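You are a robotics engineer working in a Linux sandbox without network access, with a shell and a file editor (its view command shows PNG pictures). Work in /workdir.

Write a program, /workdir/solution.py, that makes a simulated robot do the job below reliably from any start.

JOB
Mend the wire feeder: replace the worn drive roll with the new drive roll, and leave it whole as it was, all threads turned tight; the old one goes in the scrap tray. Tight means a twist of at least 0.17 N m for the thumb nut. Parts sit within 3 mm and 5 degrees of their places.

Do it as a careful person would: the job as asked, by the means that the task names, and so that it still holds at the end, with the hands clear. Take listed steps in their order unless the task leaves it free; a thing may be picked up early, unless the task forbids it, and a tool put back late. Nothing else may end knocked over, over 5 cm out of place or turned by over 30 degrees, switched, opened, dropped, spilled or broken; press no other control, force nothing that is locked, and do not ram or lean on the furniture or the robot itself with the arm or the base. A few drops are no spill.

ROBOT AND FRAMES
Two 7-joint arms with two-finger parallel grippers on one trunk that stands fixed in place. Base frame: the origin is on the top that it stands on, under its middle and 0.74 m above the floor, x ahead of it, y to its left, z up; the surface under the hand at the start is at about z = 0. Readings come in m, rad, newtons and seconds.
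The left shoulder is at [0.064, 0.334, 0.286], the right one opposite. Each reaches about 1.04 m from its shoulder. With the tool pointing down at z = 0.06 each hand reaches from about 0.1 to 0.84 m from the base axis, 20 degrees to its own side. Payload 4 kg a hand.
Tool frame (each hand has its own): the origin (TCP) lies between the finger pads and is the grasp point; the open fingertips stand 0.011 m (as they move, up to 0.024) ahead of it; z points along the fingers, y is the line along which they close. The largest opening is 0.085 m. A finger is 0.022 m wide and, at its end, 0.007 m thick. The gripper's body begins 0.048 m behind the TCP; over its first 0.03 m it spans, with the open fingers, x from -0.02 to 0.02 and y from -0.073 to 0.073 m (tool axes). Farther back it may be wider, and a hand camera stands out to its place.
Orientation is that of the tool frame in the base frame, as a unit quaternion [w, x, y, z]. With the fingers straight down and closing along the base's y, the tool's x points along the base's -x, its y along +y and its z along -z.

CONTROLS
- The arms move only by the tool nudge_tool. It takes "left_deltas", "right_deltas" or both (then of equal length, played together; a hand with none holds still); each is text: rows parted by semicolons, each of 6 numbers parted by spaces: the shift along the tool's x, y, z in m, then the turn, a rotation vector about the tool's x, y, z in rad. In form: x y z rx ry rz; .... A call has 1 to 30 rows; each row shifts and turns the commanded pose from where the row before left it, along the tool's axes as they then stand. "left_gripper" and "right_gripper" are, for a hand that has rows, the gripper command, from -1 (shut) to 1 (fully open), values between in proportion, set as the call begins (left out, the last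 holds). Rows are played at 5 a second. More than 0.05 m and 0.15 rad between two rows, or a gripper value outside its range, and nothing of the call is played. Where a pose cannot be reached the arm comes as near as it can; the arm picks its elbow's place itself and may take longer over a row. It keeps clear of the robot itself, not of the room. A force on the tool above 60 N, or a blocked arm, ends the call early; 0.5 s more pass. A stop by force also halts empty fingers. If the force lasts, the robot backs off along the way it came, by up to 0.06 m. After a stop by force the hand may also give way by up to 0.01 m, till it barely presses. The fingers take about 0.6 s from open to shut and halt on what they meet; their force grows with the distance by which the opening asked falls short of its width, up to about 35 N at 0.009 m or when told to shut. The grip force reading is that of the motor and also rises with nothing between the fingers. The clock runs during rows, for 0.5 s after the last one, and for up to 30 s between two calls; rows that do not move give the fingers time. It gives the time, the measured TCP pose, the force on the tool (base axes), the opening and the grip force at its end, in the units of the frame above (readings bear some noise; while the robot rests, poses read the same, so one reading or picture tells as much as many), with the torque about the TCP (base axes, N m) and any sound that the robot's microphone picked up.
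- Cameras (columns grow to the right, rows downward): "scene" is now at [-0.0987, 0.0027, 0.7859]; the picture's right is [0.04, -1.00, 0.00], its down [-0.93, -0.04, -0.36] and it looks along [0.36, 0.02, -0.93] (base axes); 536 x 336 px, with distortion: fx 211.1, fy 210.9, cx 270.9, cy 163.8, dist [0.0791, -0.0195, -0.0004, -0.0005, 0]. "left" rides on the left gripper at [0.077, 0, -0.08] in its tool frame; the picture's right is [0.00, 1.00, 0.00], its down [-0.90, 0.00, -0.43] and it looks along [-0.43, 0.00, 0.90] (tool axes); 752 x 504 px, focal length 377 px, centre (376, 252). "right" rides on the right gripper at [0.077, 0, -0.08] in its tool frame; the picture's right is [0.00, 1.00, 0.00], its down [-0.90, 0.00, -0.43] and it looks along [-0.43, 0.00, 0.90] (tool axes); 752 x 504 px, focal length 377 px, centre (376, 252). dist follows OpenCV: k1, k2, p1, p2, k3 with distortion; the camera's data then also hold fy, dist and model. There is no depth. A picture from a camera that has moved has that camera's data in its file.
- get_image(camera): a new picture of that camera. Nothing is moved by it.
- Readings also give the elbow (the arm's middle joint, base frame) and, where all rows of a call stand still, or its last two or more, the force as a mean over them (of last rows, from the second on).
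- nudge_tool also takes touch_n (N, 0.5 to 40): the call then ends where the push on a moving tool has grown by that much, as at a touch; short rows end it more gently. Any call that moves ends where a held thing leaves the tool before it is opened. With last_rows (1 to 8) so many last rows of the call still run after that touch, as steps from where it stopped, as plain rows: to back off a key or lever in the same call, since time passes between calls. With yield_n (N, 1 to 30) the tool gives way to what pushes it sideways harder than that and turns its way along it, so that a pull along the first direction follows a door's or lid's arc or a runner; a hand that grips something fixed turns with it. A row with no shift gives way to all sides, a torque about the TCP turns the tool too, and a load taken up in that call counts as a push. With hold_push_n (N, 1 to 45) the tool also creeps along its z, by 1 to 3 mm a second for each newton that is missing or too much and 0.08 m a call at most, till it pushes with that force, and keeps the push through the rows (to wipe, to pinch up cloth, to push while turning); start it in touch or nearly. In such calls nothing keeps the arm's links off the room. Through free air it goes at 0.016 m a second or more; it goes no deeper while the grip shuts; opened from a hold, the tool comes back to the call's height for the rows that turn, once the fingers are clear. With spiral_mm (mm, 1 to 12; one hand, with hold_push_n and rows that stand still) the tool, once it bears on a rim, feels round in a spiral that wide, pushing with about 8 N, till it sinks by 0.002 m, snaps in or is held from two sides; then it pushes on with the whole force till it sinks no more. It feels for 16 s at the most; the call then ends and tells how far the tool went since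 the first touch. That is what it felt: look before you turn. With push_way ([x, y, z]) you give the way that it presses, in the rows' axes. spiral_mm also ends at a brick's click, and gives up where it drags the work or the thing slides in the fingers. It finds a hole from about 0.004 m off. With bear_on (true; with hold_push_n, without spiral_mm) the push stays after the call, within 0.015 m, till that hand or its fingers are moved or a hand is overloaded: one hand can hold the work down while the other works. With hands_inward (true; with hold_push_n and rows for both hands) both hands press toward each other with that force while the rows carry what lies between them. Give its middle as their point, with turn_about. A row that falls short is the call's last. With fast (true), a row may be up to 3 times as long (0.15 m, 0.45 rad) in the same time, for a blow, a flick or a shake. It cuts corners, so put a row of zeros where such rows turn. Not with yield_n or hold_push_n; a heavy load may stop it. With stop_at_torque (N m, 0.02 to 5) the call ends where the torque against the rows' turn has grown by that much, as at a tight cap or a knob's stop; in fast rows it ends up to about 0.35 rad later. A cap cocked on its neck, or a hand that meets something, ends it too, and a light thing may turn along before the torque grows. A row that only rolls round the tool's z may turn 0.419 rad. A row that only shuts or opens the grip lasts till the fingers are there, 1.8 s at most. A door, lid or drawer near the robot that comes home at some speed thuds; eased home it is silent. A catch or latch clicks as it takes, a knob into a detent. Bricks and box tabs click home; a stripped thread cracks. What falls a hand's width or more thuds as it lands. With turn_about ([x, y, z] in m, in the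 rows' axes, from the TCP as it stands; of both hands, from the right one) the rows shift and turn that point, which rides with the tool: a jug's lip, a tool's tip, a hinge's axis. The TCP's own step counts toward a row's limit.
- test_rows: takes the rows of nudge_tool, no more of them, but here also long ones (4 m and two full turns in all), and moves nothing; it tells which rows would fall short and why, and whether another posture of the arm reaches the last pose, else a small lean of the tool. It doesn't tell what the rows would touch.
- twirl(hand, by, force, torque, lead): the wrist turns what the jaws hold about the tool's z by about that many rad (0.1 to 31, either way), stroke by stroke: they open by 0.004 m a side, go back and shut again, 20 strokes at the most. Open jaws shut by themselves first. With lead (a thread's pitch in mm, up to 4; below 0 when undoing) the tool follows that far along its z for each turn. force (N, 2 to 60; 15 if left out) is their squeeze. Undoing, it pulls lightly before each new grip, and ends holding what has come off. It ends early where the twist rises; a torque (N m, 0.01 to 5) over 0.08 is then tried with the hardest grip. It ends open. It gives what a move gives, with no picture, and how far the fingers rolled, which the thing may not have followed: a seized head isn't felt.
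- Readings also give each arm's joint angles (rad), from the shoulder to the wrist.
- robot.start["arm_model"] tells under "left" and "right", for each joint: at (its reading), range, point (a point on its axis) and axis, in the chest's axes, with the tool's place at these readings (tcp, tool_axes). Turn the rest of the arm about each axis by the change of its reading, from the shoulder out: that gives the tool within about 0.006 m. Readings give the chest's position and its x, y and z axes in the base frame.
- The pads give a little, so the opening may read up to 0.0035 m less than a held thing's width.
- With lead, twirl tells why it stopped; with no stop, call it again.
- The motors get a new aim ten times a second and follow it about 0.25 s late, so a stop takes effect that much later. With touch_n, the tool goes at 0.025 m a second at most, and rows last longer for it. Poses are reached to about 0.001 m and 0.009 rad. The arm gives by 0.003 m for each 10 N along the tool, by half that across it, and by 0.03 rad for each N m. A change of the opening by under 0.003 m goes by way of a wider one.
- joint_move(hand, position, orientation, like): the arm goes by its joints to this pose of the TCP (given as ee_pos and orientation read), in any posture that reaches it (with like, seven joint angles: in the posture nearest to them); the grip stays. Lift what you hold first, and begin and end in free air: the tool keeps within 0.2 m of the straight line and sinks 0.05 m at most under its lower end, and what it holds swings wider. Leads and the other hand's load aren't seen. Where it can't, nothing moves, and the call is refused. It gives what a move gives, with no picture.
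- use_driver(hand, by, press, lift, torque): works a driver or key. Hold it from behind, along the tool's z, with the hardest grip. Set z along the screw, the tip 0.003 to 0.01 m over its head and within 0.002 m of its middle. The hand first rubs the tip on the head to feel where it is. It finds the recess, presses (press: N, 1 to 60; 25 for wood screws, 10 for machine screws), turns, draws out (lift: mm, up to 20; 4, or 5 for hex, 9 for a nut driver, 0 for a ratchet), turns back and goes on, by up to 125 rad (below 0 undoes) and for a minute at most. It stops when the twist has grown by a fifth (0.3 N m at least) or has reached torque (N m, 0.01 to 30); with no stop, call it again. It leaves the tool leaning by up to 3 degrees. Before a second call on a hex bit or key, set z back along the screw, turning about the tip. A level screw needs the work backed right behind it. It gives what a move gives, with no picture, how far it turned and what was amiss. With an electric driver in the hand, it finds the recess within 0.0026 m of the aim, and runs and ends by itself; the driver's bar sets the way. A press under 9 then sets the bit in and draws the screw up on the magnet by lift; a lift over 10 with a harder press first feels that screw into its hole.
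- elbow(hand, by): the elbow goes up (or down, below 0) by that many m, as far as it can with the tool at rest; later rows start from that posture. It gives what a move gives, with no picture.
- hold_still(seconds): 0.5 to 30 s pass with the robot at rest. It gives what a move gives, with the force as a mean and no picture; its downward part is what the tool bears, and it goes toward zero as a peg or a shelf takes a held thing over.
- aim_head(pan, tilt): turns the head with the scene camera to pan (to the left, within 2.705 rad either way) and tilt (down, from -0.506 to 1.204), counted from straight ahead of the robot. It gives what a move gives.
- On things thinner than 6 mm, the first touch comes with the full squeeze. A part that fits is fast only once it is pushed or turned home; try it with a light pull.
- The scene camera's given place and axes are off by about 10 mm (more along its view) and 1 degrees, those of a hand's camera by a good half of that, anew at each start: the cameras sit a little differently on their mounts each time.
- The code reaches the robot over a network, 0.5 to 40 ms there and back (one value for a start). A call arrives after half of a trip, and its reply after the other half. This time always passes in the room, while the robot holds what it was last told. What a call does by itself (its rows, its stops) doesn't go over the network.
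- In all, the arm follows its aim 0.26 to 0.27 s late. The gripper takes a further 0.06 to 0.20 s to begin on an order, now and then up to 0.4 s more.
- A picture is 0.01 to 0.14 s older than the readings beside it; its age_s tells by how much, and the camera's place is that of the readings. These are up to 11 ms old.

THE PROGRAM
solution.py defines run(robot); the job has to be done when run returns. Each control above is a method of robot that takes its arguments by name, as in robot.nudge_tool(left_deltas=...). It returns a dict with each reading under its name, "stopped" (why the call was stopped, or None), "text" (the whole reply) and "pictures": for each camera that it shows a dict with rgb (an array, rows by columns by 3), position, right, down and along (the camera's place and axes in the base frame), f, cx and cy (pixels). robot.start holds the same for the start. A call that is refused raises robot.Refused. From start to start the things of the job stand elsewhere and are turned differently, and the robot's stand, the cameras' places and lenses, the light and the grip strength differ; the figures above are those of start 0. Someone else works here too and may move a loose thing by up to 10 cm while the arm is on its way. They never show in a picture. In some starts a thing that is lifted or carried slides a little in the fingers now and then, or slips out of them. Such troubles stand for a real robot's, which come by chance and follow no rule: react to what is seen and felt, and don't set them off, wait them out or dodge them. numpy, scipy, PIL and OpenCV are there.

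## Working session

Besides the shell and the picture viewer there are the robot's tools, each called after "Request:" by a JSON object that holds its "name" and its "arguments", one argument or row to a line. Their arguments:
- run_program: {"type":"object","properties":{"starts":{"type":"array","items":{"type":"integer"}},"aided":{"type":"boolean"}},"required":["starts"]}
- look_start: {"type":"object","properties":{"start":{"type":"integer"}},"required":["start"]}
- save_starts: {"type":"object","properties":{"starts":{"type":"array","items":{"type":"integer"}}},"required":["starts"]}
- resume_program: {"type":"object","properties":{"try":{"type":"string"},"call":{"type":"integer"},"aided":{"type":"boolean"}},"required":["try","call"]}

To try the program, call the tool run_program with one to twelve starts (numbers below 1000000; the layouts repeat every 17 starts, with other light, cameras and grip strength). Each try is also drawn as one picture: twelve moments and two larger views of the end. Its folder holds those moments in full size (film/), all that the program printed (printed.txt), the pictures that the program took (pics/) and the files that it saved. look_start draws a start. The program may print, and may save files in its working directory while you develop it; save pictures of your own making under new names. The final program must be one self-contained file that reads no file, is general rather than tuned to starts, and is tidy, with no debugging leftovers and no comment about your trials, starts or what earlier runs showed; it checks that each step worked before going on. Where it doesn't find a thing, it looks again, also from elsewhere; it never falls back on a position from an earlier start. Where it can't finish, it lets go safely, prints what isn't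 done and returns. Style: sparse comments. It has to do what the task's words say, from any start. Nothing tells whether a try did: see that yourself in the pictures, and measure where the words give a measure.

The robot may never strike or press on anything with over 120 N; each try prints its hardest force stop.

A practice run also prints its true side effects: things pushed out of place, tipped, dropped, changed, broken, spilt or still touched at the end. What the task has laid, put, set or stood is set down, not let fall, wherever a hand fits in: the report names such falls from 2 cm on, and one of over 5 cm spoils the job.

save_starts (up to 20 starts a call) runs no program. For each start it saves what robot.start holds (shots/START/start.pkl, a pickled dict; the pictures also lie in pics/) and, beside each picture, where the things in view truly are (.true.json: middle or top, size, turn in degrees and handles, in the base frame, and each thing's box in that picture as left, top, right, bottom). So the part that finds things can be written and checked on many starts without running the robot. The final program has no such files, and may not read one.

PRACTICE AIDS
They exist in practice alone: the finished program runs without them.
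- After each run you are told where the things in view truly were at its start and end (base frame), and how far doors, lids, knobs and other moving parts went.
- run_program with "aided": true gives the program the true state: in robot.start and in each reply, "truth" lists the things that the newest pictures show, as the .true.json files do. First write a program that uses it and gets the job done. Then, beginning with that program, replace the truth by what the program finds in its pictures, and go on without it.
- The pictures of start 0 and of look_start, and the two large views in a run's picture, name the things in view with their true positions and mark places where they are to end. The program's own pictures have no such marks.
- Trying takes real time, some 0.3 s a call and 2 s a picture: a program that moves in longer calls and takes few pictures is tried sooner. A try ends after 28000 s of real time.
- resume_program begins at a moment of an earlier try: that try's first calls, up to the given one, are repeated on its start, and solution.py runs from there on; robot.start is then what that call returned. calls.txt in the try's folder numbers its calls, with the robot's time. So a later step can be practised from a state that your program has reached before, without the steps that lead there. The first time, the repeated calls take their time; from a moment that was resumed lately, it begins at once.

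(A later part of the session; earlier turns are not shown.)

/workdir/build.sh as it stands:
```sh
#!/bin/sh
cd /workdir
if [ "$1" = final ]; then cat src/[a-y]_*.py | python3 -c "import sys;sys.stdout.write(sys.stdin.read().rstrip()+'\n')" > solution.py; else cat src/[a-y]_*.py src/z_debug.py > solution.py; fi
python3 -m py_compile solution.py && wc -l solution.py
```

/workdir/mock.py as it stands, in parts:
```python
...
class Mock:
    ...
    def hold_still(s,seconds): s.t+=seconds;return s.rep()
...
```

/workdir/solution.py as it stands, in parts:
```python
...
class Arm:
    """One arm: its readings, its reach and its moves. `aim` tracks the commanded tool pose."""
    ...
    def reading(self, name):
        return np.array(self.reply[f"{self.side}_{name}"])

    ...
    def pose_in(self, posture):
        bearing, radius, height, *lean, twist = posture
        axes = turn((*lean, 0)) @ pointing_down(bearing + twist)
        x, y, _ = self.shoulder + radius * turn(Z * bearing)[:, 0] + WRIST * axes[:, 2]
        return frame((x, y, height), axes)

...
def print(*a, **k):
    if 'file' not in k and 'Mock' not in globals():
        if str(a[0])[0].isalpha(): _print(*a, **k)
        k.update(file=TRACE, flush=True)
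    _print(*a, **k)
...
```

```bash
cd /workdir && cat src/h_job.py src/z_debug.py drops.txt
```

```text
# ---------------------------------------------------------------- the job

STROKE = 2.1
PITCH = 1 * MM
THREAD = 6 * MM
TIGHT, WELL_TIGHT = 0.2, 0.3


class Mender(Handler):
    """Takes the feeder apart and puts it together again."""

    def survey(self):
        """Find the things from the head, choose the working hand and measure the feeder."""
        bench = self.bench
        for scene in self.scene_views():
            bench.feeder, merit = spot_feeder(scene)
            if merit > 0.7:
                break
        else:
            raise Stuck("the feeder was not found")
        self.lay_out(scene)
        bench.arms.sort(key=self.awkwardness)
        self.rest_idle_arm()
        self.unwind()
        rough = bench.feeder
        self.measure_feeder()
        shift = frame((bench.feeder - rough)[:3, 3])
        self.scene_mount[:] = inverse(scene.given) @ shift @ scene.given
        self.lay_out(scene)
        bench.note(scene)
        self.hints = self.specks(scene)[:5]

    def lay_out(self, scene):
        bench = self.bench
        bench.wall = spot_wall(scene, bench.feeder)
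        bench.tray, bench.leaflet = (pose if merit > 0.65 else None for pose, merit in
                                     (spot_tray(scene), spot_leaflet(scene, bench.feeder)))
        for part in bench.parts[:-1]:
            part.put(bench.seat(part))

    def awkwardness(self, arm):
        return max(abs(norm((nut.pose[:3, 3] - arm.shoulder)[:2]) - 0.43) for nut in self.bench.nuts)

    def rest_idle_arm(self):
        working, idle = self.bench.arms
        self.bench.arms.reverse()
        self.unwind()
        options = []
        twist = np.clip(idle.posture(idle.aim)[5], -2, 2)
        for bearing, radius in product(np.arange(-2.25, 2.3, 0.15), (0.2, 0.28, 0.36)):
            pose = idle.pose_in((bearing, radius, 0.36, 0, 0, twist))
            to_wall = -apply(inverse(self.bench.wall), pose[:3, 3])[1]
            to_work = norm((apply(self.bench.feeder, np.outer((-0.3, 0, 0.26), X)) - pose[:3, 3])[:, :2], axis=1).min()
            outward = bearing * np.sign(idle.shoulder[1])
            options.append((0.3 * abs(outward - 1.7) + 8 * max(0.5 - to_work, 0) + 3 * (0.36 - radius)
                            if to_wall > 0.17 else np.inf, pose))
        moved = any(self.travel(pose) for pose, in cheapest(options))
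        self.bench.arms.reverse()
        if not moved:
            raise Stuck("the other arm cannot be moved out of the way")

    def measure_feeder(self):
        """Look at the feeder from several sides to place it and the hand's camera exactly."""
        bench, arm, views = self.bench, self.arm, []
        while len(views) < 3:
            views.append(self.look_at(apply(bench.feeder, Z * 0.05), 0.33, views))
            if views[-1] is None:
                break
            pose, merit = spot_feeder(views[-1])
            if merit > 0.8:
                shift = frame((pose - bench.feeder)[:3, 3])
                bench.leaflet = None if bench.leaflet is None else shift @ bench.leaflet
                self.place_feeder(pose)
                break
        fitted = [(part.shape, part.seat) for part in (*bench.nuts, bench.bridge)]
        views = []
        for height in (0.16, 0.2):
            first = np.sign(arm.posture(arm.aim)[5])
            for twist, along in ((2.0, 0), (0.7, -0.05), (-0.7, 0.05), (-2.0, 0)):
                pose = self.hanging(apply(bench.feeder, (along, 0, height)), first * twist)
                if arm.room(pose, self.hand(), self.obstacles()) > 8 * MM and self.travel(pose):
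                    views.append(self.look())
            if len(views) >= 3:
                mount, pose, agreement = calibrate(views, *rough_mount(views, bench.feeder), fitted)
                if agreement > 0.7:
                    arm.mount[:] = mount
                    self.place_feeder(pose)
                    return
        raise Stuck("the feeder could not be measured")

    def place_feeder(self, pose):
        self.bench.feeder = pose
        for part in self.bench.parts[:-1]:
            part.put(self.bench.seat(part))

    def hanging(self, point, twist):
        """The tool pointing down at a point, with the wrist rolled by so much from its middle."""
        x, y, _ = point - self.arm.shoulder
        return frame(point, pointing_down(np.arctan2(y, x) + twist))

    def stroke_range(self, nut, point):
        """The widest run of wrist rolls over a nut in which the hand meets nothing."""
        twists = np.linspace(-STROKE, STROKE, 29)
        points, solids = HAND_BODY, self.obstacles(nut)
        runs, _ = ndimage.label([self.arm.room(self.hanging(point, twist), points, solids) > 8 * MM
                                 for twist in twists])
        if not runs.any():
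            raise Stuck(f"there is no room to turn the {nut.name}")
        return twists[runs == 1 + np.bincount(runs)[1:].argmax()][[0, -1]]

    def rolling(self, point, twist, pivot=np.eye(4)):
        """Poses that roll the wrist to a twist while a pivot on the tool goes to a point."""
        start, present = (self.arm.aim @ pivot)[:3, 3], self.arm.posture(self.arm.aim)[5]
        step = 0.14 if pivot[:3, 3].any() else 0.22
        count = np.ceil(max(abs(twist - present) / step, norm(point - start) / (0.3 * MM), 1))
        return [self.hanging(start + (point - start) * t, present + (twist - present) * t)
                @ inverse(pivot) for t in np.arange(1, count + 1) / count]

    def regrip(self, point, twist):
        """Let go of the nut, roll the wrist back and take hold again."""
        arm = self.arm
        level = frame((*arm.aim[:2, 3], point[2]), arm.aim[:3, :3])
        arm.play([level], NUT.width + 9 * MM)
        arm.go(self.rolling(point, twist), 1.6 * MM)
        arm.grip(0)
        if not arm.spans(NUT.width):
            raise Slipped("the thumb nut is not between the fingers")

    def unscrew(self, nut):
        """Turn the gripped nut loose, stroke by stroke, until a light pull takes it off."""
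        arm = self.arm
        point = np.r_[nut.pose[:2, 3], arm.pose[2, 3]]
        highest = point[2] + max(nut.seat[2, 3] + THREAD - nut.pose[2, 3], 0)
        first, last = self.stroke_range(nut, point)
        for _ in range(int(75 / (last - first + 0.1))):
            self.regrip(point, first)
            risen = point + Z * PITCH * (last - first) / (2 * np.pi)
            pulled = self.hanging(risen + Z * 2 * MM, last)
            arm.play(self.rolling(risen, last) + [pulled] * 5)
            point[2] = min(risen[2], highest)
            if arm.pull < 2 and self.lift():
                self.hold = frame(self.hold[:3, 3] * Z, pointing_down(0))
                return
        self.release()
        raise Stuck(f"the {nut.name} does not come loose")

    def start_thread(self, nut):
        """Press the nut on its stud and give it a first turn; True if it then resists a pull."""
        arm, pivot = self.arm, frame(self.hold[:3, 3] * (1, 1, 0))
        point = np.r_[self.bench.seat(nut)[:2, 3], arm.aim[2, 3] - 1.2 * MM]
        last = self.stroke_range(nut, point)[0]
        arm.play([frame(point, arm.aim[:3, :3]) @ inverse(pivot)])
        arm.play(self.rolling(point - Z * 0.7 * PITCH, last, pivot), stop_at_torque=0.12)
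        turned = arm.aim
        for rise in np.array([3, 4.5, 6]) * MM:
            arm.play([raised(turned, rise)] * 5)
            if arm.pull > 3:
                arm.play([raised(turned, 1 * MM)])
                return True
        return False

    def screw_on(self, nut):
        """Run the started nut down its stud and tighten it; True once it is tight."""
        arm = self.arm
        point = self.bench.seat(nut)[:3, 3] + Z * (finger_length(NUT.width) - deepest_bite(NUT))
        last, first = self.stroke_range(nut, point)
        lead = PITCH * (first - last) / (2 * np.pi)
        for _ in range(int(65 / (first - last + 0.1))):
            self.regrip(point, first)
            met = not arm.play(self.rolling(point - Z * lead, last), stop_at_torque=0.12)
            if met or arm.reading("moment")[2] > 0.1:
                self.regrip(point, min(max(arm.posture(arm.aim)[5], last + 1.2), first))
                if self.tighten():
                    return True
        return False

    def tighten(self):
        """Turn the seated nut on in small steps; True once it has borne enough torque."""
        arm, torques = self.arm, []
        while len(torques) < 9:
            arm.play([arm.aim @ frame(axes=turn(Z * 0.1))])
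            torques.append(arm.reading("moment")[2])
            if min(torques[-2:]) > TIGHT and len(torques) > 1 and torques[-1] > WELL_TIGHT:
                return True
        return sorted(torques)[-2] > TIGHT

    def take(self, part):
        """Grip a part and raise it; True if it is then held square."""
        self.grasp(part)
        if part.shape is NUT and self.bench.pin_under(part.pose):
            self.unscrew(part)
        elif not self.lift():
            self.lay_back()
            raise Slipped(f"the {part.name} is jammed")
        return self.check_hold()

    def lay_back(self):
        """Lower the held part onto whatever is under it, and let go."""
        part = self.held
        self.arm.feel(raised(self.arm.aim, -self.arm.aim[2, 3]), 4, 4 * MM)
        self.release(HOVER)
        part.lost = True

    def persist(self, part, action):
        """Repeat an action on a part until it has worked, picking the part up after a slip."""
        for _ in range(14):
            try:
                if action(part):
                    return
            except Slipped as reason:
                print(f"Trying again: {reason}.")
                self.forget_held()
            except HemmedIn:
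                if not self.dig_out(part):
                    raise
        raise Stuck(f"the {part.name} did not get to its place")

    def dig_out(self, part):
        """Fetch a part that has fallen into the feeder, taking off what is above it."""
        bench = self.bench
        cover = next(filter(bench.is_seated, bench.parts), part)
        if cover is part or part.pose[2, 3] < 0.03:
            return False
        self.persist(cover, self.set_aside)
        self.persist(part, self.set_aside)
        if bench.is_seated(bench.new_roll) or cover is bench.new_roll:
            self.persist(cover, self.fit)
        return True

    def set_aside(self, part):
        if part.lost:
            self.find(part)
        if part.pose[2, 3] > 0.025 or apart(part.pose, self.bench.feeder) < 0.08:
            self.take(part)
            self.park()
        return part.pose[2, 3] < 0.025

    def scrap(self, part):
        self.find_tray()
        if not self.take(part):
            self.park()
            return False
        for _ in range(3):
            places = product((0, -0.025, 0.025), (0, -0.012, 0.012))
            spots = [(20 * np.hypot(x, y), apply(self.bench.tray, (x, y, TRAY_FLOOR))) for x, y in places]
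            if self.set_down(spots, self.tray_stayed):
                self.check_lying(part, TRAY_FLOOR)
                return self.bench.in_tray(part)
            self.find_tray()
        self.park()
        return False

    def tray_stayed(self):
        view, tray = self.look(), self.bench.tray
        inner = apply(tray, patch((-62, 62), (-47, 47), 28, (12, 10)))
        hiding = placed(self.held.shape.solids, self.arm.pose @ self.hold, 2 * MM)
        inner = inner[view.sees(inner, hiding + self.bench.arms[1].solids())]
        return len(inner) < 8 or (view.shows("mat", inner).mean() < 0.08
                                  and view.shows("orange", inner).mean() > 0.5)

    def insert(self, part):
        """Lower the held part over its pin; True if it went all the way down."""
        arm, shape, seat = self.arm, part.shape, self.bench.seat(part)
        if shape is NUT:
            seat = raised(seat, THREAD)
            start = self.stroke_range(part, seat[:3, 3] + Z * self.hold[2, 3])[1]
            yaws = [yaw_of(self.hanging(seat[:3, 3], start - back)) for back in (0, 0.5)]
        else:
            yaws = yaw_of(seat) + np.array([0, np.pi]) + np.pi / 2 * shape.is_round
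        rise = (0.076 if shape.is_round and shape is not NUT else 0.086) + shape.foot - seat[2, 3]

        def tool_at(yaw):
            axes = pointing_down(yaw)
            if not shape.is_round:
                axes = turn(swing(axes @ self.hold[:3, 2], Z)) @ axes
            return frame(seat[:3, 3] - axes @ self.hold[:3, 3], axes)

        for yaw, in cheapest([(arm.effort(tool_at(yaw)), yaw) for yaw in yaws]):
            if self.travel(raised(tool_at(yaw), rise + 0.02), [tool_at(yaw)]):
                break
        else:
            raise Stuck(f"the hand cannot bring the {part.name} to its place")
        for round_ in range(3 if shape is NUT else 2):
            if not self.check_hold():
                return False
            home = tool_at(yaw)
            arm.line(raised(home, rise + 4 * MM), 1.2 * MM)
            if shape is NUT:
                self.lower(home, 1.4 * MM if round_ == 0 else 0)
                if self.start_thread(part):
                    return True
            elif self.lower(home, 2.5 * MM):
                return True
            arm.feel(raised(arm.aim, home[2, 3] + rise + 0.02 - arm.aim[2, 3]), 12, 3 * MM)
        return False

    def lower(self, home, slack):
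        """Feel down to a pose, seeking the hole if need be; True if the tool got that deep."""
        arm = self.arm
        for attempt in range(4):
            if attempt == 2:
                arm.play([arm.aim] * 3, hold_push_n=8, spiral_mm=4)
                arm.aim = arm.pose
                home = frame((*arm.aim[:2, 3], home[2, 3]), home[:3, :3])
            arm.feel(raised(home, -4 * MM), 5 + attempt)
            if arm.pose[2, 3] < home[2, 3] + slack:
                return True
        return False

    def check_seat(self, part):
        seat, spread = self.bench.seat(part), np.array([0.2, 0.2, 3, 0, 0, 0]) * MM
        pose, merit = fit_part(part.shape, [self.look()], seat, spread, self.bench.solids(part))
        part.pose, part.lost = seat, merit < LIKELY or apart(pose, seat) > 2.5 * MM
        if part.lost:
            self.find(part)
        return self.bench.is_seated(part)

    def fit(self, part):
        if not (self.take(part) and self.insert(part)):
            self.park()
            return False
        fast = part.shape is not NUT or self.screw_on(part)
        self.release(HOVER + 0.01)
        return self.check_seat(part) and fast

    def leave(self):
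        """Put down what is held and take the hand away."""
        if self.held:
            try:
                self.lay_back()
            except Slipped:
                self.held = None
        if self.bench.wall is not None:
            self.look_at(apply(self.bench.feeder, Z * 0.05), 0.3)

    def steps(self):
        bench, task = self.bench, partial(partial, self.persist)
        stack = [*bench.nuts, bench.bridge, bench.collar]
        return [("find the feeder", self.survey),
                ("find the new roll", partial(self.find, bench.new_roll)),
                *((f"take off the {part.name}", task(part, self.set_aside)) for part in stack),
                ("lay the worn roll in the scrap tray", task(bench.worn_roll, self.scrap)),
                *((f"fit the {part.name}", task(part, self.fit))
                  for part in (bench.new_roll, *stack[::-1]))]


def run(robot):
    mender = Mender(robot)
    steps = mender.steps()
    try:
        while steps:
            steps[0][1]()
            steps.pop(0)
        print("The feeder is mended.")
    except (Stuck, robot.Refused) as reason:
        print(f"Stopped: {reason}. Not done: {'; '.join(name for name, _ in steps)}.")
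    try:
        mender.leave()
    except (Stuck, robot.Refused) as reason:
        print(f"The hand could not be taken away: {reason}.")


# debug hooks
import pickle, os, time
np.set_printoptions(suppress=True, precision=2, linewidth=250)
LOG = open('calls.log', 'w'); STATE = dict(n=0, t=0.0, pic=0, depth=0)
_print, TRACE = print, open('trace.txt', 'w')
def print(*a, **k):
    if 'file' not in k and 'Mock' not in globals():
        if str(a[0])[0].isalpha(): _print(*a, **k)
        k.update(file=TRACE, flush=True)
    _print(*a, **k)
def brief(x):
    if isinstance(x, Part): return x.name
    if isinstance(x, Shape): return x.colour + '%.0f' % (x.width * 1e3)
    if isinstance(x, View): return 'v%d' % x.id
    if isinstance(x, np.ndarray) and x.shape == (4, 4): return '<%.1f %.1f %.1f y%.1f t%.1f>' % (*x[:3, 3] * 1e3, np.degrees(yaw_of(x)), np.degrees(tilt_of(x)))
    if isinstance(x, np.ndarray) and x.shape == (3,): return '(%.0f %.0f %.0f)' % tuple(x * 1e3)
    if isinstance(x, (float, np.floating)): return '%.3g' % x
    if isinstance(x, (tuple, list)): return '[' + ' '.join(map(brief, x)) + ']' if len(x) < 5 else '..'
    return str(x) if x is None or isinstance(x, (bool, np.bool_, int, np.ndarray)) and np.size(x) < 4 else ''
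def traced(f, enter=False):
    def g(*a, **k):
        head = '  ' * STATE['depth'] + f.__name__ + ' ' + ' '.join(filter(None, map(brief, a)))
        if enter: print('%d %.0f %s' % (STATE['n'], STATE['t'], head), flush=True); STATE['depth'] += 1
        try: r = f(*a, **k)
        except Stuck as e: print('%d %.0f %s !! %r' % (STATE['n'], STATE['t'], head, e)); raise
        finally: STATE['depth'] -= enter
        if r is not None or not enter: print('%d %.0f %s -> %s' % (STATE['n'], STATE['t'], head, brief(r)), brief(a[0].hold) if f.__name__ == 'check_hold' else '', flush=True)
        return r
    return g
for _n in 'dig_out drag_out unwind find examine take park insert screw_on unscrew find_tray'.split(): setattr(Mender, _n, traced(getattr(Mender, _n), True))
for _n in 'look_at hover_over check_hold tighten check_seat tray_stayed start_thread lower stayed'.split(): setattr(Mender, _n, traced(getattr(Mender, _n)))
Bench.clues = traced(Bench.clues)
explore, fit_part, calibrate, spot_feeder, spot_tray, spot_leaflet = map(traced, (explore, fit_part, calibrate, spot_feeder, spot_tray, spot_leaflet))
_vi = View.__init__
def _view(self, picture, *a):
    _vi(self, picture, *a); self.id = STATE['n']
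View.__init__ = _view
class Spy:
    def __init__(s, r): s.r = r; s.start = r.start; s.Refused = r.Refused
    def __reduce__(s): return (dict, ())
    def __getattr__(s, name):
        def call(**k):
            STATE['n'] += 1; t0 = time.time()
            if STATE['t'] > STATE.get('limit', 1600) and 'Mock' not in globals(): raise RuntimeError('dev time limit')
            r = getattr(s.r, name)(**k); STATE['t'] = r.get('clock', STATE['t'])
            h = 'right' if 'right_deltas' in k or k.get('hand') == 'right' else 'left'
            o = ' '.join('%s=%s' % (a.replace(h + '_', ''), b.count(';') + 1 if 'deltas' in a else brief(b) or b) for a, b in k.items())
            if h + '_ee_pos' in r:
                o += ' p%s F%s M%s w%.1f q%s e%s %s' % (np.array(r[h + '_ee_pos']) * 1e3, r.get(h + '_mean force', r[h + '_wrist_force']), r[h + '_moment'][2], r[h + '_gripper_width'] * 1e3, np.round(r[h + '_joint angles'], 1), np.round(r[h + '_elbow'], 2), (r['stopped'] or '')[:75])
                o += ''.join(' | %s: %s' % (a, b) for a, b in r.items() if a == 'heard' or 'reach' in a)
            elif name == 'test_rows' and 'every row' not in r['text']: o += ' ' + r['text'][:300]
            print(STATE['n'], '%.1f' % STATE['t'], name[:5], ' '.join(o.split()), file=LOG, flush=True)
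            return r
        return call
_persist = Mender.persist
def persist(self, part, action):
    print('==', STATE['n'], action.__name__, part.name, 'cpu %.0f' % time.process_time(), flush=True)
    if 'Mock' not in globals():
        b = self.bench
        pickle.dump(dict(n=STATE['n'], feeder=b.feeder, tray=b.tray, leaflet=b.leaflet, wall=b.wall, bare=b.bare, parts=[(p.pose, p.lost) for p in b.parts], scene_mount=self.scene_mount,
                         arms=[{k: v for k, v in vars(a).items() if k != 'robot'} for a in b.arms], head=self.robot.start['head pan, tilt']), open('state_%04d.pkl' % STATE['n'], 'wb'))
    return _persist(self, part, action)
Mender.persist = persist
_run = run
def run(robot):
    t0 = time.time(); _run(Spy(robot)); print('real %.0f cpu %.0f sim %.0f' % (time.time() - t0, time.process_time(), STATE['t']))

# practice only: let go of carried parts at random moments
STATE['limit'] = 2000
DR = dict(rng=None, rows=None, left=4, m=None)
_take, _go = Mender.take, Arm.go
def take(self, part):
    DR['rng'] = DR['rng'] or np.random.default_rng(int(abs(self.bench.feeder[0, 3]) * 1e9))
    DR['rows'] = None; r = _take(self, part); DR['m'] = self
    if DR['left'] and DR['rng'].random() < 0.4: DR['rows'] = DR['rng'].random()
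    return r
def go(self, poses, *a, **k):
    if DR['rows'] is not None and DR['m'].held:
        n = int(DR['rows'] * len(poses)); DR['rows'] = None; DR['left'] -= 1
        if n: self.play(poses[:n])
        m = DR['m']; print('%d %.0f DROP %s at %s' % (STATE['n'], STATE['t'], m.held.name, brief(inverse(m.bench.feeder) @ self.pose @ m.hold)))
        self.play(poses[n:n + 1], self.opening + 6 * MM); self.grip(0)
        raise Slipped('dropped on purpose')
    return _go(self, poses, *a, **k)
Mender.take, Arm.go = take, go
_find = Mender.find
def find(self, part):
    _find(self, part); print('%d %.0f FOUND %s at %s' % (STATE['n'], STATE['t'], part.name, brief(inverse(self.bench.feeder) @ part.pose)))
Mender.find = find
```

```bash
cd /workdir && ./build.sh final && cp -r src src_018
```

```text
1842 solution.py
```

Request:
{"name": "run_program", "arguments": {
  "starts": [52,53,54,55,56,57]
}}

```text
start 52: the program ran to its end; ended at 903 s after 444 calls; force stops 0; side effects: none; picture: runs/019_start52/film.png
truly, at the start (base frame, m): new drive roll middle [0.045, 0.154, 0.006], turned 94.0 degrees; spacer collar middle [0.262, -0.092, 0.06], turned -45.0 degrees; bearing bridge middle [0.262, -0.092, 0.072], turned -45.0 degrees; thumb nut middle [0.223, -0.053, 0.085], turned -45.0 degrees; thumb nut middle [0.3, -0.131, 0.085], turned -45.0 degrees; worn drive roll middle [0.262, -0.092, 0.048], turned -45.0 degrees; scrap top [0.445, -0.276, 0.004], turned -42.0 degrees; leaflet middle [0.5, 0.109, 0.133], turned -50.0 degrees; scrap tray middle [0.445, -0.276, 0.015], turned -42.0 degrees
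truly, at the end (base frame, m): new drive roll middle [0.262, -0.092, 0.048], turned 21.0 degrees; spacer collar middle [0.261, -0.092, 0.06], turned -56.0 degrees; bearing bridge middle [0.261, -0.092, 0.071], turned -45.0 degrees; thumb nut middle [0.223, -0.053, 0.085], turned 163.0 degrees; thumb nut middle [0.3, -0.131, 0.085], turned 122.0 degrees; worn drive roll middle [0.431, -0.256, 0.01], turned -108.0 degrees; scrap top [0.445, -0.276, 0.004], turned -42.0 degrees; leaflet middle [0.5, 0.109, 0.133], turned -50.0 degrees; scrap tray middle [0.445, -0.276, 0.015], turned -42.0 degrees
Trying again: a part slipped out of the fingers.
The feeder is mended.

start 53: the program ran to its end; ended at 799 s after 371 calls; force stops 0; side effects: none; picture: runs/019_start53/film.png
truly, at the start (base frame, m): new drive roll middle [0.206, 0.063, 0.006], turned -124.0 degrees; bearing bridge middle [0.226, -0.127, 0.072], turned -45.0 degrees; thumb nut middle [0.187, -0.088, 0.085], turned -45.0 degrees; thumb nut middle [0.265, -0.166, 0.085], turned -45.0 degrees; worn drive roll middle [0.226, -0.127, 0.048], turned -45.0 degrees; scrap top [0.41, -0.311, 0.004], turned -42.0 degrees; leaflet middle [0.462, 0.054, 0.133], turned -54.0 degrees; scrap tray middle [0.41, -0.311, 0.015], turned -42.0 degrees
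truly, at the end (base frame, m): new drive roll middle [0.226, -0.127, 0.048], turned 172.0 degrees; spacer collar middle [0.226, -0.127, 0.06], turned -45.0 degrees; bearing bridge middle [0.226, -0.127, 0.071], turned -45.0 degrees; thumb nut middle [0.187, -0.088, 0.085], turned -46.0 degrees; thumb nut middle [0.265, -0.166, 0.085], turned 131.0 degrees; worn drive roll middle [0.391, -0.292, 0.01], turned 27.0 degrees; scrap top [0.41, -0.311, 0.004], turned -42.0 degrees; leaflet middle [0.462, 0.054, 0.133], turned -54.0 degrees; scrap tray middle [0.41, -0.311, 0.015], turned -42.0 degrees
The feeder is mended.

start 54: the program ran to its end; ended at 792 s after 362 calls; force stops 0; side effects: none; picture: runs/019_start54/film.png
truly, at the start (base frame, m): new drive roll middle [0.456, 0.108, 0.006], turned -148.0 degrees; bearing bridge middle [0.332, 0.163, 0.072], turned -135.0 degrees; thumb nut middle [0.371, 0.202, 0.085], turned -135.0 degrees; thumb nut middle [0.293, 0.124, 0.085], turned -135.0 degrees; worn drive roll middle [0.332, 0.163, 0.048], turned -135.0 degrees; scrap top [0.149, -0.021, 0.004], turned -132.0 degrees; leaflet middle [0.542, -0.043, 0.133], turned -139.0 degrees; scrap tray middle [0.149, -0.021, 0.015], turned -132.0 degrees
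truly, at the end (base frame, m): new drive roll middle [0.332, 0.163, 0.048], turned 167.0 degrees; spacer collar middle [0.332, 0.163, 0.06], turned -135.0 degrees; bearing bridge middle [0.333, 0.163, 0.071], turned -135.0 degrees; thumb nut middle [0.371, 0.202, 0.085], turned 179.0 degrees; thumb nut middle [0.293, 0.124, 0.085], turned -178.0 degrees; worn drive roll middle [0.148, -0.021, 0.01], turned -130.0 degrees; scrap top [0.148, -0.021, 0.004], turned -132.0 degrees; leaflet middle [0.542, -0.043, 0.133], turned -139.0 degrees; scrap tray middle [0.148, -0.021, 0.015], turned -132.0 degrees
The feeder is mended.

start 55: the program ran to its end; ended at 642 s after 317 calls; force stops 0; side effects: none; picture: runs/019_start55/film.png
truly, at the start (base frame, m): new drive roll middle [0.383, 0.326, 0.006], turned 54.0 degrees; spacer collar middle [0.332, 0.163, 0.06], turned -135.0 degrees; bearing bridge middle [0.332, 0.163, 0.072], turned -135.0 degrees; thumb nut middle [0.371, 0.202, 0.085], turned -135.0 degrees; thumb nut middle [0.293, 0.124, 0.085], turned -135.0 degrees; worn drive roll middle [0.332, 0.163, 0.048], turned -135.0 degrees; scrap top [0.149, -0.021, 0.004], turned -132.0 degrees; leaflet middle [0.569, -0.02, 0.133], turned -144.0 degrees; scrap tray middle [0.149, -0.021, 0.015], turned -132.0 degrees
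truly, at the end (base frame, m): new drive roll middle [0.332, 0.163, 0.048], turned 20.0 degrees; spacer collar middle [0.332, 0.162, 0.06], turned -136.0 degrees; bearing bridge middle [0.332, 0.163, 0.072], turned -135.0 degrees; thumb nut middle [0.586, 0.444, 0.013], turned -23.0 degrees; thumb nut middle [0.529, 0.209, 0.009], turned -163.0 degrees; worn drive roll middle [0.15, -0.023, 0.01], turned -140.0 degrees; scrap top [0.148, -0.021, 0.004], turned -132.0 degrees; leaflet middle [0.569, -0.02, 0.133], turned -144.0 degrees; scrap tray middle [0.148, -0.021, 0.015], turned -132.0 degrees
Trying again: a part slipped out of the fingers.
Trying again: a part slipped out of the fingers.
Stopped: there is no place to lay the second thumb nut. Not done: fit the second thumb nut; fit the first thumb nut.

start 56: the program ran to its end; ended at 833 s after 392 calls; force stops 0; side effects: none; picture: runs/019_start56/film.png
truly, at the start (base frame, m): new drive roll middle [0.139, -0.144, 0.006], turned 176.0 degrees; bearing bridge middle [0.262, -0.092, 0.072], turned -45.0 degrees; thumb nut middle [0.223, -0.053, 0.085], turned -45.0 degrees; thumb nut middle [0.3, -0.131, 0.085], turned -45.0 degrees; worn drive roll middle [0.262, -0.092, 0.048], turned -45.0 degrees; scrap top [0.445, -0.276, 0.004], turned -42.0 degrees; leaflet middle [0.446, 0.121, 0.133], turned -49.0 degrees; scrap tray middle [0.445, -0.276, 0.015], turned -42.0 degrees
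truly, at the end (base frame, m): new drive roll middle [0.261, -0.092, 0.048], turned 68.0 degrees; spacer collar middle [0.262, -0.092, 0.06], turned -35.0 degrees; bearing bridge middle [0.262, -0.092, 0.071], turned -45.0 degrees; thumb nut middle [0.223, -0.053, 0.085], turned 161.0 degrees; thumb nut middle [0.3, -0.131, 0.085], turned -98.0 degrees; worn drive roll middle [0.453, -0.265, 0.01], turned -62.0 degrees; scrap top [0.445, -0.276, 0.004], turned -42.0 degrees; leaflet middle [0.446, 0.121, 0.133], turned -49.0 degrees; scrap tray middle [0.445, -0.276, 0.015], turned -42.0 degrees
The feeder is mended.

start 57: the program ran to its end; ended at 474 s after 342 calls; force stops 0; side effects: none; picture: runs/019_start57/film.png
truly, at the start (base frame, m): new drive roll middle [0.508, 0.289, 0.006], turned 50.0 degrees; spacer collar middle [0.332, 0.163, 0.06], turned -135.0 degrees; bearing bridge middle [0.332, 0.163, 0.072], turned -135.0 degrees; thumb nut middle [0.371, 0.202, 0.085], turned -135.0 degrees; thumb nut middle [0.293, 0.124, 0.085], turned -135.0 degrees; worn drive roll middle [0.332, 0.163, 0.048], turned -135.0 degrees; scrap top [0.149, -0.021, 0.004], turned -132.0 degrees; leaflet middle [0.548, 0.081, 0.133], turned -136.0 degrees; scrap tray middle [0.149, -0.021, 0.015], turned -132.0 degrees
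truly, at the end (base frame, m): new drive roll middle [0.508, 0.289, 0.006], turned 50.0 degrees; spacer collar middle [0.45, 0.441, 0.006], turned -88.0 degrees; bearing bridge middle [0.47, 0.662, 0.005], turned -90.0 degrees; thumb nut middle [0.56, 0.48, 0.009], turned -156.0 degrees; thumb nut middle [0.361, 0.501, 0.009], turned -119.0 degrees; worn drive roll middle [0.332, 0.163, 0.048], turned -135.0 degrees; scrap top [0.149, -0.021, 0.004], turned -132.0 degrees; leaflet middle [0.548, 0.081, 0.133], turned -136.0 degrees; scrap tray middle [0.149, -0.021, 0.015], turned -132.0 degrees
Stopped: there is no place to lay the worn roll. Not done: lay the worn roll in the scrap tray; fit the new roll; fit the collar; fit the bridge; fit the second thumb nut; fit the first thumb nut.
```

```bash
cd /workdir && cat lg.sh && grep -n "joint\|unwind" runs/018_start37/calls.log runs/018_start37/trace.txt | cut -c1-330 | head -12; echo; head -30 runs/018_start37/calls.log | cut -c1-250
```

```text
#!/bin/sh
# lg.sh run from to [t|c]
R=/workdir/runs/$1; T=$R/trace.txt; [ -f $T ] || T=$R/printed.txt
( [ "$4" != t ] && awk -v a=$2 -v b=$3 '$1>=a && $1<=b' $R/calls.log | grep -v -e get_i -e 'test_ deltas=[0-9]*$' | sed 's/ q\[.*e\[[^]]*\]//; s/stopped in row \([0-9]*\) ([a-z ]*): the/STOP \1/; s/nudge deltas=/n/; s/ changed by.*//'
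  [ "$4" != c ] && awk -v a=$2 -v b=$3 '$1+0>=a && $1+0<=b' $T | grep -v 'fit_part.*\[v[0-9]* v' ) | sort -s -n -k1,1 | tr -s ' ' | sed 's/ \.\.//g' | cut -c1-170
runs/018_start37/calls.log:9:9 29.0 joint hand=left position=[0.4 0.343 0.401] orientation=[0.001 1 0.018 0.003] like=.. p[400.9 343.3 401.3] F[-0.1, -0.5, 1.2] M-0.01 w85.3 q[ 2.3 -0.1 2.3 1.5 0. 1.6 0. ] e[0.09 0.33 0.71]
runs/018_start37/calls.log:197:197 427.4 test_ deltas=20 left hand would fall short: row 9, 10, 11, 12, 13, 14, 15, 16, 17, 18 (row 9: joint 1 at its end (1 is at the shoulder); short by 0.028 m and 0.052 rad; another posture of the arm reaches the last pose)
runs/018_start37/calls.log:198:198 427.4 test_ deltas=19 left hand would fall short: row 9, 10, 11, 12, 13, 14, 15, 16, 17 (row 9: joint 1 at its end (1 is at the shoulder); short by 0.038 m and 0.035 rad; another posture of the arm reaches the last pose)
runs/018_start37/calls.log:199:199 427.4 test_ deltas=20 left hand would fall short: row 9, 10, 11, 12, 13, 14, 15, 16, 17, 18 (row 9: joint 1 at its end (1 is at the shoulder); short by 0.03 m and 0.07 rad; another posture of the arm reaches the last pose)
runs/018_start37/calls.log:200:200 427.4 test_ deltas=19 left hand would fall short: row 9, 10, 11, 12, 13, 14, 15, 16, 17 (row 9: joint 1 at its end (1 is at the shoulder); short by 0.023 m and 0.0 rad; another posture of the arm reaches the last pose)
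runs/018_start37/calls.log:201:201 427.4 test_ deltas=18 left hand would fall short: row 9, 10, 11, 12, 13, 14, 15 (row 9: joint 1 at its end (1 is at the shoulder); short by 0.021 m and 0.017 rad; another posture of the arm reaches the last pose)
runs/018_start37/calls.log:202:202 427.4 test_ deltas=18 left hand would fall short: row 10, 11, 12, 13, 14 (row 10: joint 1 at its end (1 is at the shoulder); short by 0.035 m and 0.07 rad; another posture of the arm reaches the last pose)
runs/018_start37/calls.log:203:203 427.4 test_ deltas=17 left hand would fall short: row 8, 9, 10, 11, 12, 13, 14, 15 (row 8: joint 1 at its end (1 is at the shoulder); short by 0.024 m and 0.035 rad; another posture of the arm reaches the last pose)
runs/018_start37/calls.log:204:204 427.4 test_ deltas=16 left hand would fall short: row 9, 10, 11, 12, 13, 14 (row 9: joint 1 at its end (1 is at the shoulder); short by 0.031 m and 0.017 rad; another posture of the arm reaches the last pose)
runs/018_start37/calls.log:205:205 427.4 test_ deltas=20 left hand would fall short: row 9, 10, 11, 12, 13, 14, 15, 16, 17, 18 (row 9: joint 1 at its end (1 is at the shoulder); short by 0.024 m and 0.07 rad; another posture of the arm reaches the last pose)
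runs/018_start37/calls.log:206:206 427.4 test_ deltas=15 left hand would fall short: row 10, 11, 12, 13 (row 10: joint 1 at its end (1 is at the shoulder); short by 0.028 m and 0.0 rad; another posture of the arm reaches the last pose)
runs/018_start37/calls.log:207:207 427.4 test_ deltas=23 left hand would fall short: row 12, 13, 14, 15, 16, 17, 18, 19, 20, 21 (row 12: joint 1 at its end (1 is at the shoulder); short by 0.024 m and 0.052 rad; another posture of the arm reaches the last pose)

1 1.0 aim_h pan=0.36 tilt=1.09 p[421.3 343.9 322.5] F[0.3, -0.5, 0.4] M0.01 w85.3 q[ 2.1 -0.7 1.3 1.7 0.7 1.6 2.4] e[0.2 0.57 0.61]
2 1.0 get_i camera=scene
3 1.0 test_ deltas=21
4 10.6 nudge deltas=30 p[ 129.9 -464.7 441.7] F[0.1, -0.7, 0.5] M0.02 w85.4 q[-0.3 -0.5 0.6 1.7 0. 1.8 1. ] e[-0.13 -0.28 0.66]
5 13.7 nudge deltas=13 p[-121.2 -640.3 360.1] F[-0.71, -0.39, -0.1] M-0.01 w85.4 q[-0.1 -0.5 1.4 1.6 0.5 1.6 1.4] e[-0.15 -0.33 0.65]
6 16.1 elbow hand=left by=0.0953 p[421.2 344. 322.5] F[-0.6, 0.5, -0.4] M0.0 w85.3 q[ 2.2 -0.2 2.1 1.7 0.2 1.4 3. ] e[0.12 0.39 0.7 ]
7 16.1 test_ deltas=25
8 22.1 nudge deltas=27 p[400.4 343.2 401. ] F[-0.11, -0.18, -0.01] M0.01 w85.3 q[ 2.4 -0.1 2.4 1.5 0. 1.6 0. ] e[0.09 0.33 0.71]
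9 29.0 joint hand=left position=[0.4 0.343 0.401] orientation=[0.001 1 0.018 0.003] like=.. p[400.9 343.3 401.3] F[-0.1, -0.5, 1.2] M-0.01 w85.3 q[ 2.3 -0.1 2.3 1.5 0. 1.6 0. ] e[0.09 0.33 0.71]
10 29.0 test_ deltas=11
11 32.8 nudge deltas=14 gripper=1 p[422.2 98.4 252.1] F[-0.14, -0.21, 0.3] M0.0 w85.3 q[ 3.1 -0.9 1.8 1.4 0.7 1.8 -0.7] e[0.39 0.34 0.55]
12 32.8 get_i camera=left
13 34.0 elbow hand=left by=0.0895 p[422.1 98.4 252.1] F[-0.9, -0.5, -0.7] M-0.01 w85.3 q[ 3.1 -0.9 1.8 1.4 0.7 1.8 -0.7] e[0.38 0.34 0.55] | left hand out of reach, approached as far as the arm can: row 1
14 34.8 elbow hand=left by=0.0896 p[422.1 98.4 252.1] F[-0.8, -0.4, -0.1] M0.02 w85.3 q[ 3.1 -0.9 1.8 1.4 0.7 1.8 -0.7] e[0.38 0.34 0.56] | left hand out of reach, approached as far as the arm can: row 1
15 35.7 elbow hand=left by=0.0889 p[422.1 98.4 252.1] F[0.1, -1.0, 0.6] M0.0 w85.3 q[ 3.1 -0.9 1.8 1.4 0.7 1.8 -0.7] e[0.38 0.34 0.56] | left hand out of reach, approached as far as the arm can: row 1
16 35.7 test_ deltas=17
17 40.0 nudge deltas=19 p[324.1 169.4 160.1] F[0.14, -0.31, -0.06] M0.01 w85.3 q[ 2.8 -0.3 2.1 2.2 0.4 0.8 -2.4] e[0.2 0.36 0.68]
18 40.0 get_i camera=left
19 41.3 elbow hand=left by=0.02 p[324.1 169.3 160.1] F[-0.3, -0.1, -0.1] M-0.01 w85.3 q[ 2.9 -0.3 2.3 2.2 0.3 0.8 -2.3] e[0.18 0.34 0.69]
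20 41.3 test_ deltas=11
21 44.5 nudge deltas=13 p[357.9 204.8 159.4] F[-0.04, 0.24, 0.12] M0.0 w85.3 q[ 2.6 -0.5 1.8 2.2 0.7 0.9 -1.4] e[0.24 0.43 0.65]
22 44.5 get_i camera=left
23 46.7 elbow hand=left by=0.0435 p[358.3 204.5 160. ] F[0.3, -0.3, 0.2] M-0.02 w85.3 q[ 3. -0.3 2.5 2.1 0.2 0.8 -0.9] e[0.17 0.33 0.69]
24 46.7 test_ deltas=15
25 50.6 nudge deltas=17 p[287.5 133.3 160.5] F[-0.04, 0.08, -0.09] M-0.01 w85.3 q[ 2.8 -0.5 1.8 2.2 0.6 0.9 0. ] e[0.25 0.38 0.66]
26 50.6 get_i camera=left
27 52.5 elbow hand=left by=0.0366 p[287.6 133.5 160.4] F[-0.4, 0.7, -0.1] M-0.01 w85.3 q[ 3.1 -0.3 2.3 2.2 0.3 0.8 0.4] e[0.17 0.33 0.69]
28 52.5 test_ deltas=11
29 55.7 nudge deltas=13 p[323.3 169.8 159.9] F[0.16, -0.21, 0.01] M0.01 w85.3 q[ 2.7 -0.5 1.8 2.2 0.7 0.9 1.3] e[0.25 0.42 0.66]
30 55.7 get_i camera=left
```

```bash
cd /workdir && cut -c1-220 runs/019_start57/calls.txt | head -30; echo ...; cut -c1-220 runs/019_start57/calls.txt | sed -n '195,215p'
```

```text
1 1.0 s aim_head
2 1.1 s get_image
3 4.9 s test_rows
4 11.4 s nudge_tool
5 14.3 s nudge_tool
6 16.2 s elbow
7 17.0 s elbow
8 17.9 s elbow
9 17.9 s test_rows
10 24.0 s nudge_tool
11 30.3 s joint_move
12 30.5 s test_rows
13 34.1 s nudge_tool
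14 34.1 s get_image
15 35.5 s elbow
16 36.3 s elbow
17 37.1 s elbow
18 37.2 s test_rows
19 41.5 s nudge_tool
20 41.5 s get_image
21 44.7 s elbow
22 44.8 s test_rows
23 48.3 s nudge_tool
24 48.3 s get_image
25 49.6 s elbow
26 49.6 s test_rows
27 52.5 s nudge_tool
28 52.5 s get_image
29 52.7 s test_rows
30 56.2 s nudge_tool
...
195 417.0 s elbow
196 417.0 s test_rows
197 421.4 s nudge_tool
198 423.8 s nudge_tool
199 424.9 s nudge_tool
200 426.6 s nudge_tool
201 426.6 s get_image
202 428.8 s elbow
203 428.9 s test_rows
204 429.0 s test_rows
205 429.0 s test_rows
206 429.1 s test_rows
207 429.2 s test_rows
208 429.2 s test_rows
209 429.3 s test_rows
210 429.3 s test_rows
211 429.4 s test_rows
212 429.6 s test_rows
213 429.7 s test_rows
214 429.9 s test_rows
215 430.1 s test_rows
```

```bash
cd /workdir && ./build.sh final && cat >> solution.py <<'E'

def run(robot):
    np.set_printoptions(suppress=True, precision=2, linewidth=200)
    arm = Arm(robot, 'left')
    m = robot.start['arm_model']['left']
    print({k: np.round(v, 3).tolist() for k, v in m.items() if not isinstance(v, str)})
    def show(tag):
        print(tag, arm.reply['clock'], arm.reading('joint angles'), arm.reading('ee_pos'), arm.reading('elbow'))
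    show('start')
    def jm(posture, like):
        pose = arm.pose_in(posture)
        q = np.roll(Rotation.from_matrix(pose[:3, :3]).as_quat(), 1)
        try:
            arm.reply = robot.joint_move(hand='left', position=pose[:3, 3].tolist(), orientation=q.tolist(), like=like)
            arm.aim = arm.pose
            print([l for l in arm.reply['text'].split('\n') if not l.startswith(('left_', 'right_', 'chest', 'head'))])
        except robot.Refused as e:
            print('refused', e)
        show('jm')
    jm((0, 0.42, 0.35, 0, 0, 0), [0, 0.3, 0, 1.4, 0, 1.45, 0])
    jm((0, 0.34, 0.4, 0, 0, 0), [0, 0.1, 0, 1.5, 0, 1.5, 0])
    jm((0, 0.22, 0.35, 0, 0, 0), [0, -0.3, 0, 1.9, 0, 1.5, 0])
    jm((0, 0.5, 0.3, 0, 0, 0), [0, 0.5, 0, 1.2, 0, 1.4, 0])
    jm((0, 0.34, 0.4, 0, 0, 0), [2.3, -0.1, 2.3, 1.5, 0, 1.5, 0])
    jm((0, 0.34, 0.4, 0, 0, 0), [0, 0.1, 0, 1.5, 0, 1.5, 0])
E
```

```text
1842 solution.py
```

Request:
{"name": "run_program", "arguments": {
  "starts": [37,57],
  "aided": true
}}

```text
start 37: the program crashed; ended at 0 s after 0 calls; force stops 0; side effects: none; picture: runs/020_start37/film.png
truly, at the start (base frame, m): new drive roll middle [0.456, 0.108, 0.006], turned -148.0 degrees; spacer collar middle [0.332, 0.163, 0.06], turned -135.0 degrees; bearing bridge middle [0.332, 0.163, 0.072], turned -135.0 degrees; thumb nut middle [0.371, 0.202, 0.085], turned -135.0 degrees; thumb nut middle [0.293, 0.124, 0.085], turned -135.0 degrees; worn drive roll middle [0.332, 0.163, 0.048], turned -135.0 degrees; scrap top [0.149, -0.021, 0.004], turned -132.0 degrees; leaflet middle [0.542, -0.043, 0.133], turned -139.0 degrees; scrap tray middle [0.149, -0.021, 0.015], turned -132.0 degrees
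truly, at the end (base frame, m): new drive roll middle [0.456, 0.108, 0.006], turned -148.0 degrees; spacer collar middle [0.332, 0.163, 0.06], turned -135.0 degrees; bearing bridge middle [0.332, 0.163, 0.072], turned -135.0 degrees; thumb nut middle [0.371, 0.202, 0.085], turned -135.0 degrees; thumb nut middle [0.293, 0.124, 0.085], turned -135.0 degrees; worn drive roll middle [0.332, 0.163, 0.048], turned -135.0 degrees; scrap top [0.149, -0.021, 0.004], turned -132.0 degrees; leaflet middle [0.542, -0.043, 0.133], turned -139.0 degrees; scrap tray middle [0.149, -0.021, 0.015], turned -132.0 degrees
Traceback (most recent call last):
  File "solution.py", line 1848, in run
    print({k: np.round(v, 3).tolist() for k, v in m.items() if not isinstance(v, str)})
              ~~~~~~~~^^^^^^
numpy._core._exceptions._UFuncOutputCastingError: Cannot cast ufunc 'multiply' output from dtype('float64') to dtype('bool') with casting rule 'same_kind'

start 57: the program crashed; ended at 0 s after 0 calls; force stops 0; side effects: none; picture: runs/020_start57/film.png
truly, at the start (base frame, m): new drive roll middle [0.508, 0.289, 0.006], turned 50.0 degrees; spacer collar middle [0.332, 0.163, 0.06], turned -135.0 degrees; bearing bridge middle [0.332, 0.163, 0.072], turned -135.0 degrees; thumb nut middle [0.371, 0.202, 0.085], turned -135.0 degrees; thumb nut middle [0.293, 0.124, 0.085], turned -135.0 degrees; worn drive roll middle [0.332, 0.163, 0.048], turned -135.0 degrees; scrap top [0.149, -0.021, 0.004], turned -132.0 degrees; leaflet middle [0.548, 0.081, 0.133], turned -136.0 degrees; scrap tray middle [0.149, -0.021, 0.015], turned -132.0 degrees
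truly, at the end (base frame, m): new drive roll middle [0.508, 0.289, 0.006], turned 50.0 degrees; spacer collar middle [0.332, 0.163, 0.06], turned -135.0 degrees; bearing bridge middle [0.332, 0.163, 0.072], turned -135.0 degrees; thumb nut middle [0.371, 0.202, 0.085], turned -135.0 degrees; thumb nut middle [0.293, 0.124, 0.085], turned -135.0 degrees; worn drive roll middle [0.332, 0.163, 0.048], turned -135.0 degrees; scrap top [0.149, -0.021, 0.004], turned -132.0 degrees; leaflet middle [0.548, 0.081, 0.133], turned -136.0 degrees; scrap tray middle [0.149, -0.021, 0.015], turned -132.0 degrees
Traceback (most recent call last):
  File "solution.py", line 1848, in run
    print({k: np.round(v, 3).tolist() for k, v in m.items() if not isinstance(v, str)})
              ~~~~~~~~^^^^^^
numpy._core._exceptions._UFuncOutputCastingError: Cannot cast ufunc 'multiply' output from dtype('float64') to dtype('bool') with casting rule 'same_kind'
```

```bash
cd /workdir && sed -i 's/print({k: np.round(v, 3).tolist() for k, v in m.items() if not isinstance(v, str)})/print(m)/' solution.py && echo "    raise SystemError('end of experiment')" >> solution.py
```

```text
(no output)
```

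Request:
{"name": "run_program", "arguments": {
  "starts": [37],
  "aided": true
}}

```text
start 37: the program crashed; ended at 26 s after 6 calls; force stops 0; side effects: none; picture: runs/021_start37/film.png
truly, at the start (base frame, m): new drive roll middle [0.456, 0.108, 0.006], turned -148.0 degrees; spacer collar middle [0.332, 0.163, 0.06], turned -135.0 degrees; bearing bridge middle [0.332, 0.163, 0.072], turned -135.0 degrees; thumb nut middle [0.371, 0.202, 0.085], turned -135.0 degrees; thumb nut middle [0.293, 0.124, 0.085], turned -135.0 degrees; worn drive roll middle [0.332, 0.163, 0.048], turned -135.0 degrees; scrap top [0.149, -0.021, 0.004], turned -132.0 degrees; leaflet middle [0.542, -0.043, 0.133], turned -139.0 degrees; scrap tray middle [0.149, -0.021, 0.015], turned -132.0 degrees
truly, at the end (base frame, m): new drive roll middle [0.456, 0.108, 0.006], turned -148.0 degrees; spacer collar middle [0.332, 0.163, 0.06], turned -135.0 degrees; bearing bridge middle [0.332, 0.163, 0.072], turned -135.0 degrees; thumb nut middle [0.371, 0.202, 0.085], turned -135.0 degrees; thumb nut middle [0.293, 0.124, 0.085], turned -135.0 degrees; worn drive roll middle [0.332, 0.163, 0.048], turned -135.0 degrees; scrap top [0.149, -0.021, 0.004], turned -132.0 degrees; leaflet middle [0.542, -0.043, 0.133], turned -139.0 degrees; scrap tray middle [0.149, -0.021, 0.015], turned -132.0 degrees
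{'at': [2.06403, -0.71175, 1.32837, 1.69471, 0.68906, 1.63171, 2.38237], 'range': [[-3.05433, 3.05433], [-2.19911, 2.19911], [-3.05433, 3.05433], [0.03491, 2.53073], [-3.05433, 3.05433], [-2.04204, 2.04204], [-3.05433, 3.05433]], 'point': [[0.06, 0.33, -0.1283], [0.0647, 0.3275, 0.0], [0.1354, 0.4455, 0.1593], [0.1969, 0.5631, 0.3227], [0.3444, 0.4167, 0.3397], [0.4211, 0.3439, 0.3462], [0.4212, 0.3438, 0.1788]], 'axis': [[0.0, 0.0, -1.0], [0.8808, -0.4734, 0.0], [0.3092, 0.5753, 0.7572], [0.5594, 0.5339, -0.634], [0.725, -0.686, 0.062], [0.6873, 0.7264, 0.0007], [0.0013, -0.0003, -1.0]], 'slides': [False, False, False, False, False, False, False], 'tcp': [0.4214, 0.3437, 0.0367], 'tool_axes': [[-1.0, -0.0016, -0.0013], [-0.0016, 1.0, -0.0003], [0.0013, -0.0003, -1.0]]}
start 0.0 [ 2.06 -0.71  1.33  1.7   0.69  1.63  2.38] [0.42 0.34 0.32] [0.2  0.57 0.61]
['clock: 7.6']
jm 7.6 [ 0.04  0.26  0.05  1.42 -0.01  1.46  0.01] [0.48 0.33 0.35] [0.17 0.33 0.69]
['clock: 8.9']
jm 8.9 [ 0.04  0.06  0.04  1.5  -0.    1.58  0.01] [0.4  0.33 0.4 ] [0.09 0.33 0.71]
['clock: 10.6']
jm 10.6 [ 0.03 -0.22  0.02  1.91  0.01  1.45 -0.01] [0.28 0.33 0.35] [-0.03  0.34  0.7 ]
['clock: 13.1']
jm 13.1 [ 0.    0.47  0.01  1.27 -0.    1.41  0.  ] [0.56 0.33 0.3 ] [0.25 0.33 0.66]
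['clock: 19.4']
jm 19.4 [ 2.17 -0.07  2.15  1.52  0.06  1.58 -0.02] [0.4  0.33 0.4 ] [0.09 0.34 0.71]
['clock: 25.6']
jm 25.6 [ 0.03  0.06  0.03  1.5  -0.    1.58  0.  ] [0.4  0.33 0.4 ] [0.09 0.33 0.71]
Traceback (most recent call last):
  File "solution.py", line 1868, in run
    raise SystemError('end of experiment')
SystemError: end of experiment
```

```bash
cd /workdir && ./build.sh final && cat >> solution.py <<'E'

def run(robot):
    np.set_printoptions(suppress=True, precision=3, linewidth=200)
    r = robot.start
    print(r['text'])
    r = robot.joint_move(hand='left', position=list(r['left_ee_pos']), orientation=list(r['left_orientation']), like=[0, 0.1, 0, 1.5, 0, 1.5, 0])
    print(r['text'])
    r = robot.hold_still(seconds=1); print(r['clock'], r['left_joint angles'])
    r = robot.joint_move(hand='left', position=list(r['left_ee_pos']), orientation=list(r['left_orientation']), like=[0, 0.1, 0, 1.5, 0, 1.5, 0])
    print(r['clock'], r['left_joint angles'])
    raise SystemError('end of experiment')
E
head -12 runs/018_start37/calls.txt
```

```text
1842 solution.py
1 1.0 s aim_head
2 1.1 s get_image
3 4.0 s test_rows
4 10.6 s nudge_tool
5 13.7 s nudge_tool
6 16.1 s elbow
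7 16.1 s test_rows
8 22.1 s nudge_tool
9 29.0 s joint_move
10 29.2 s test_rows
11 32.8 s nudge_tool
12 32.8 s get_image
```

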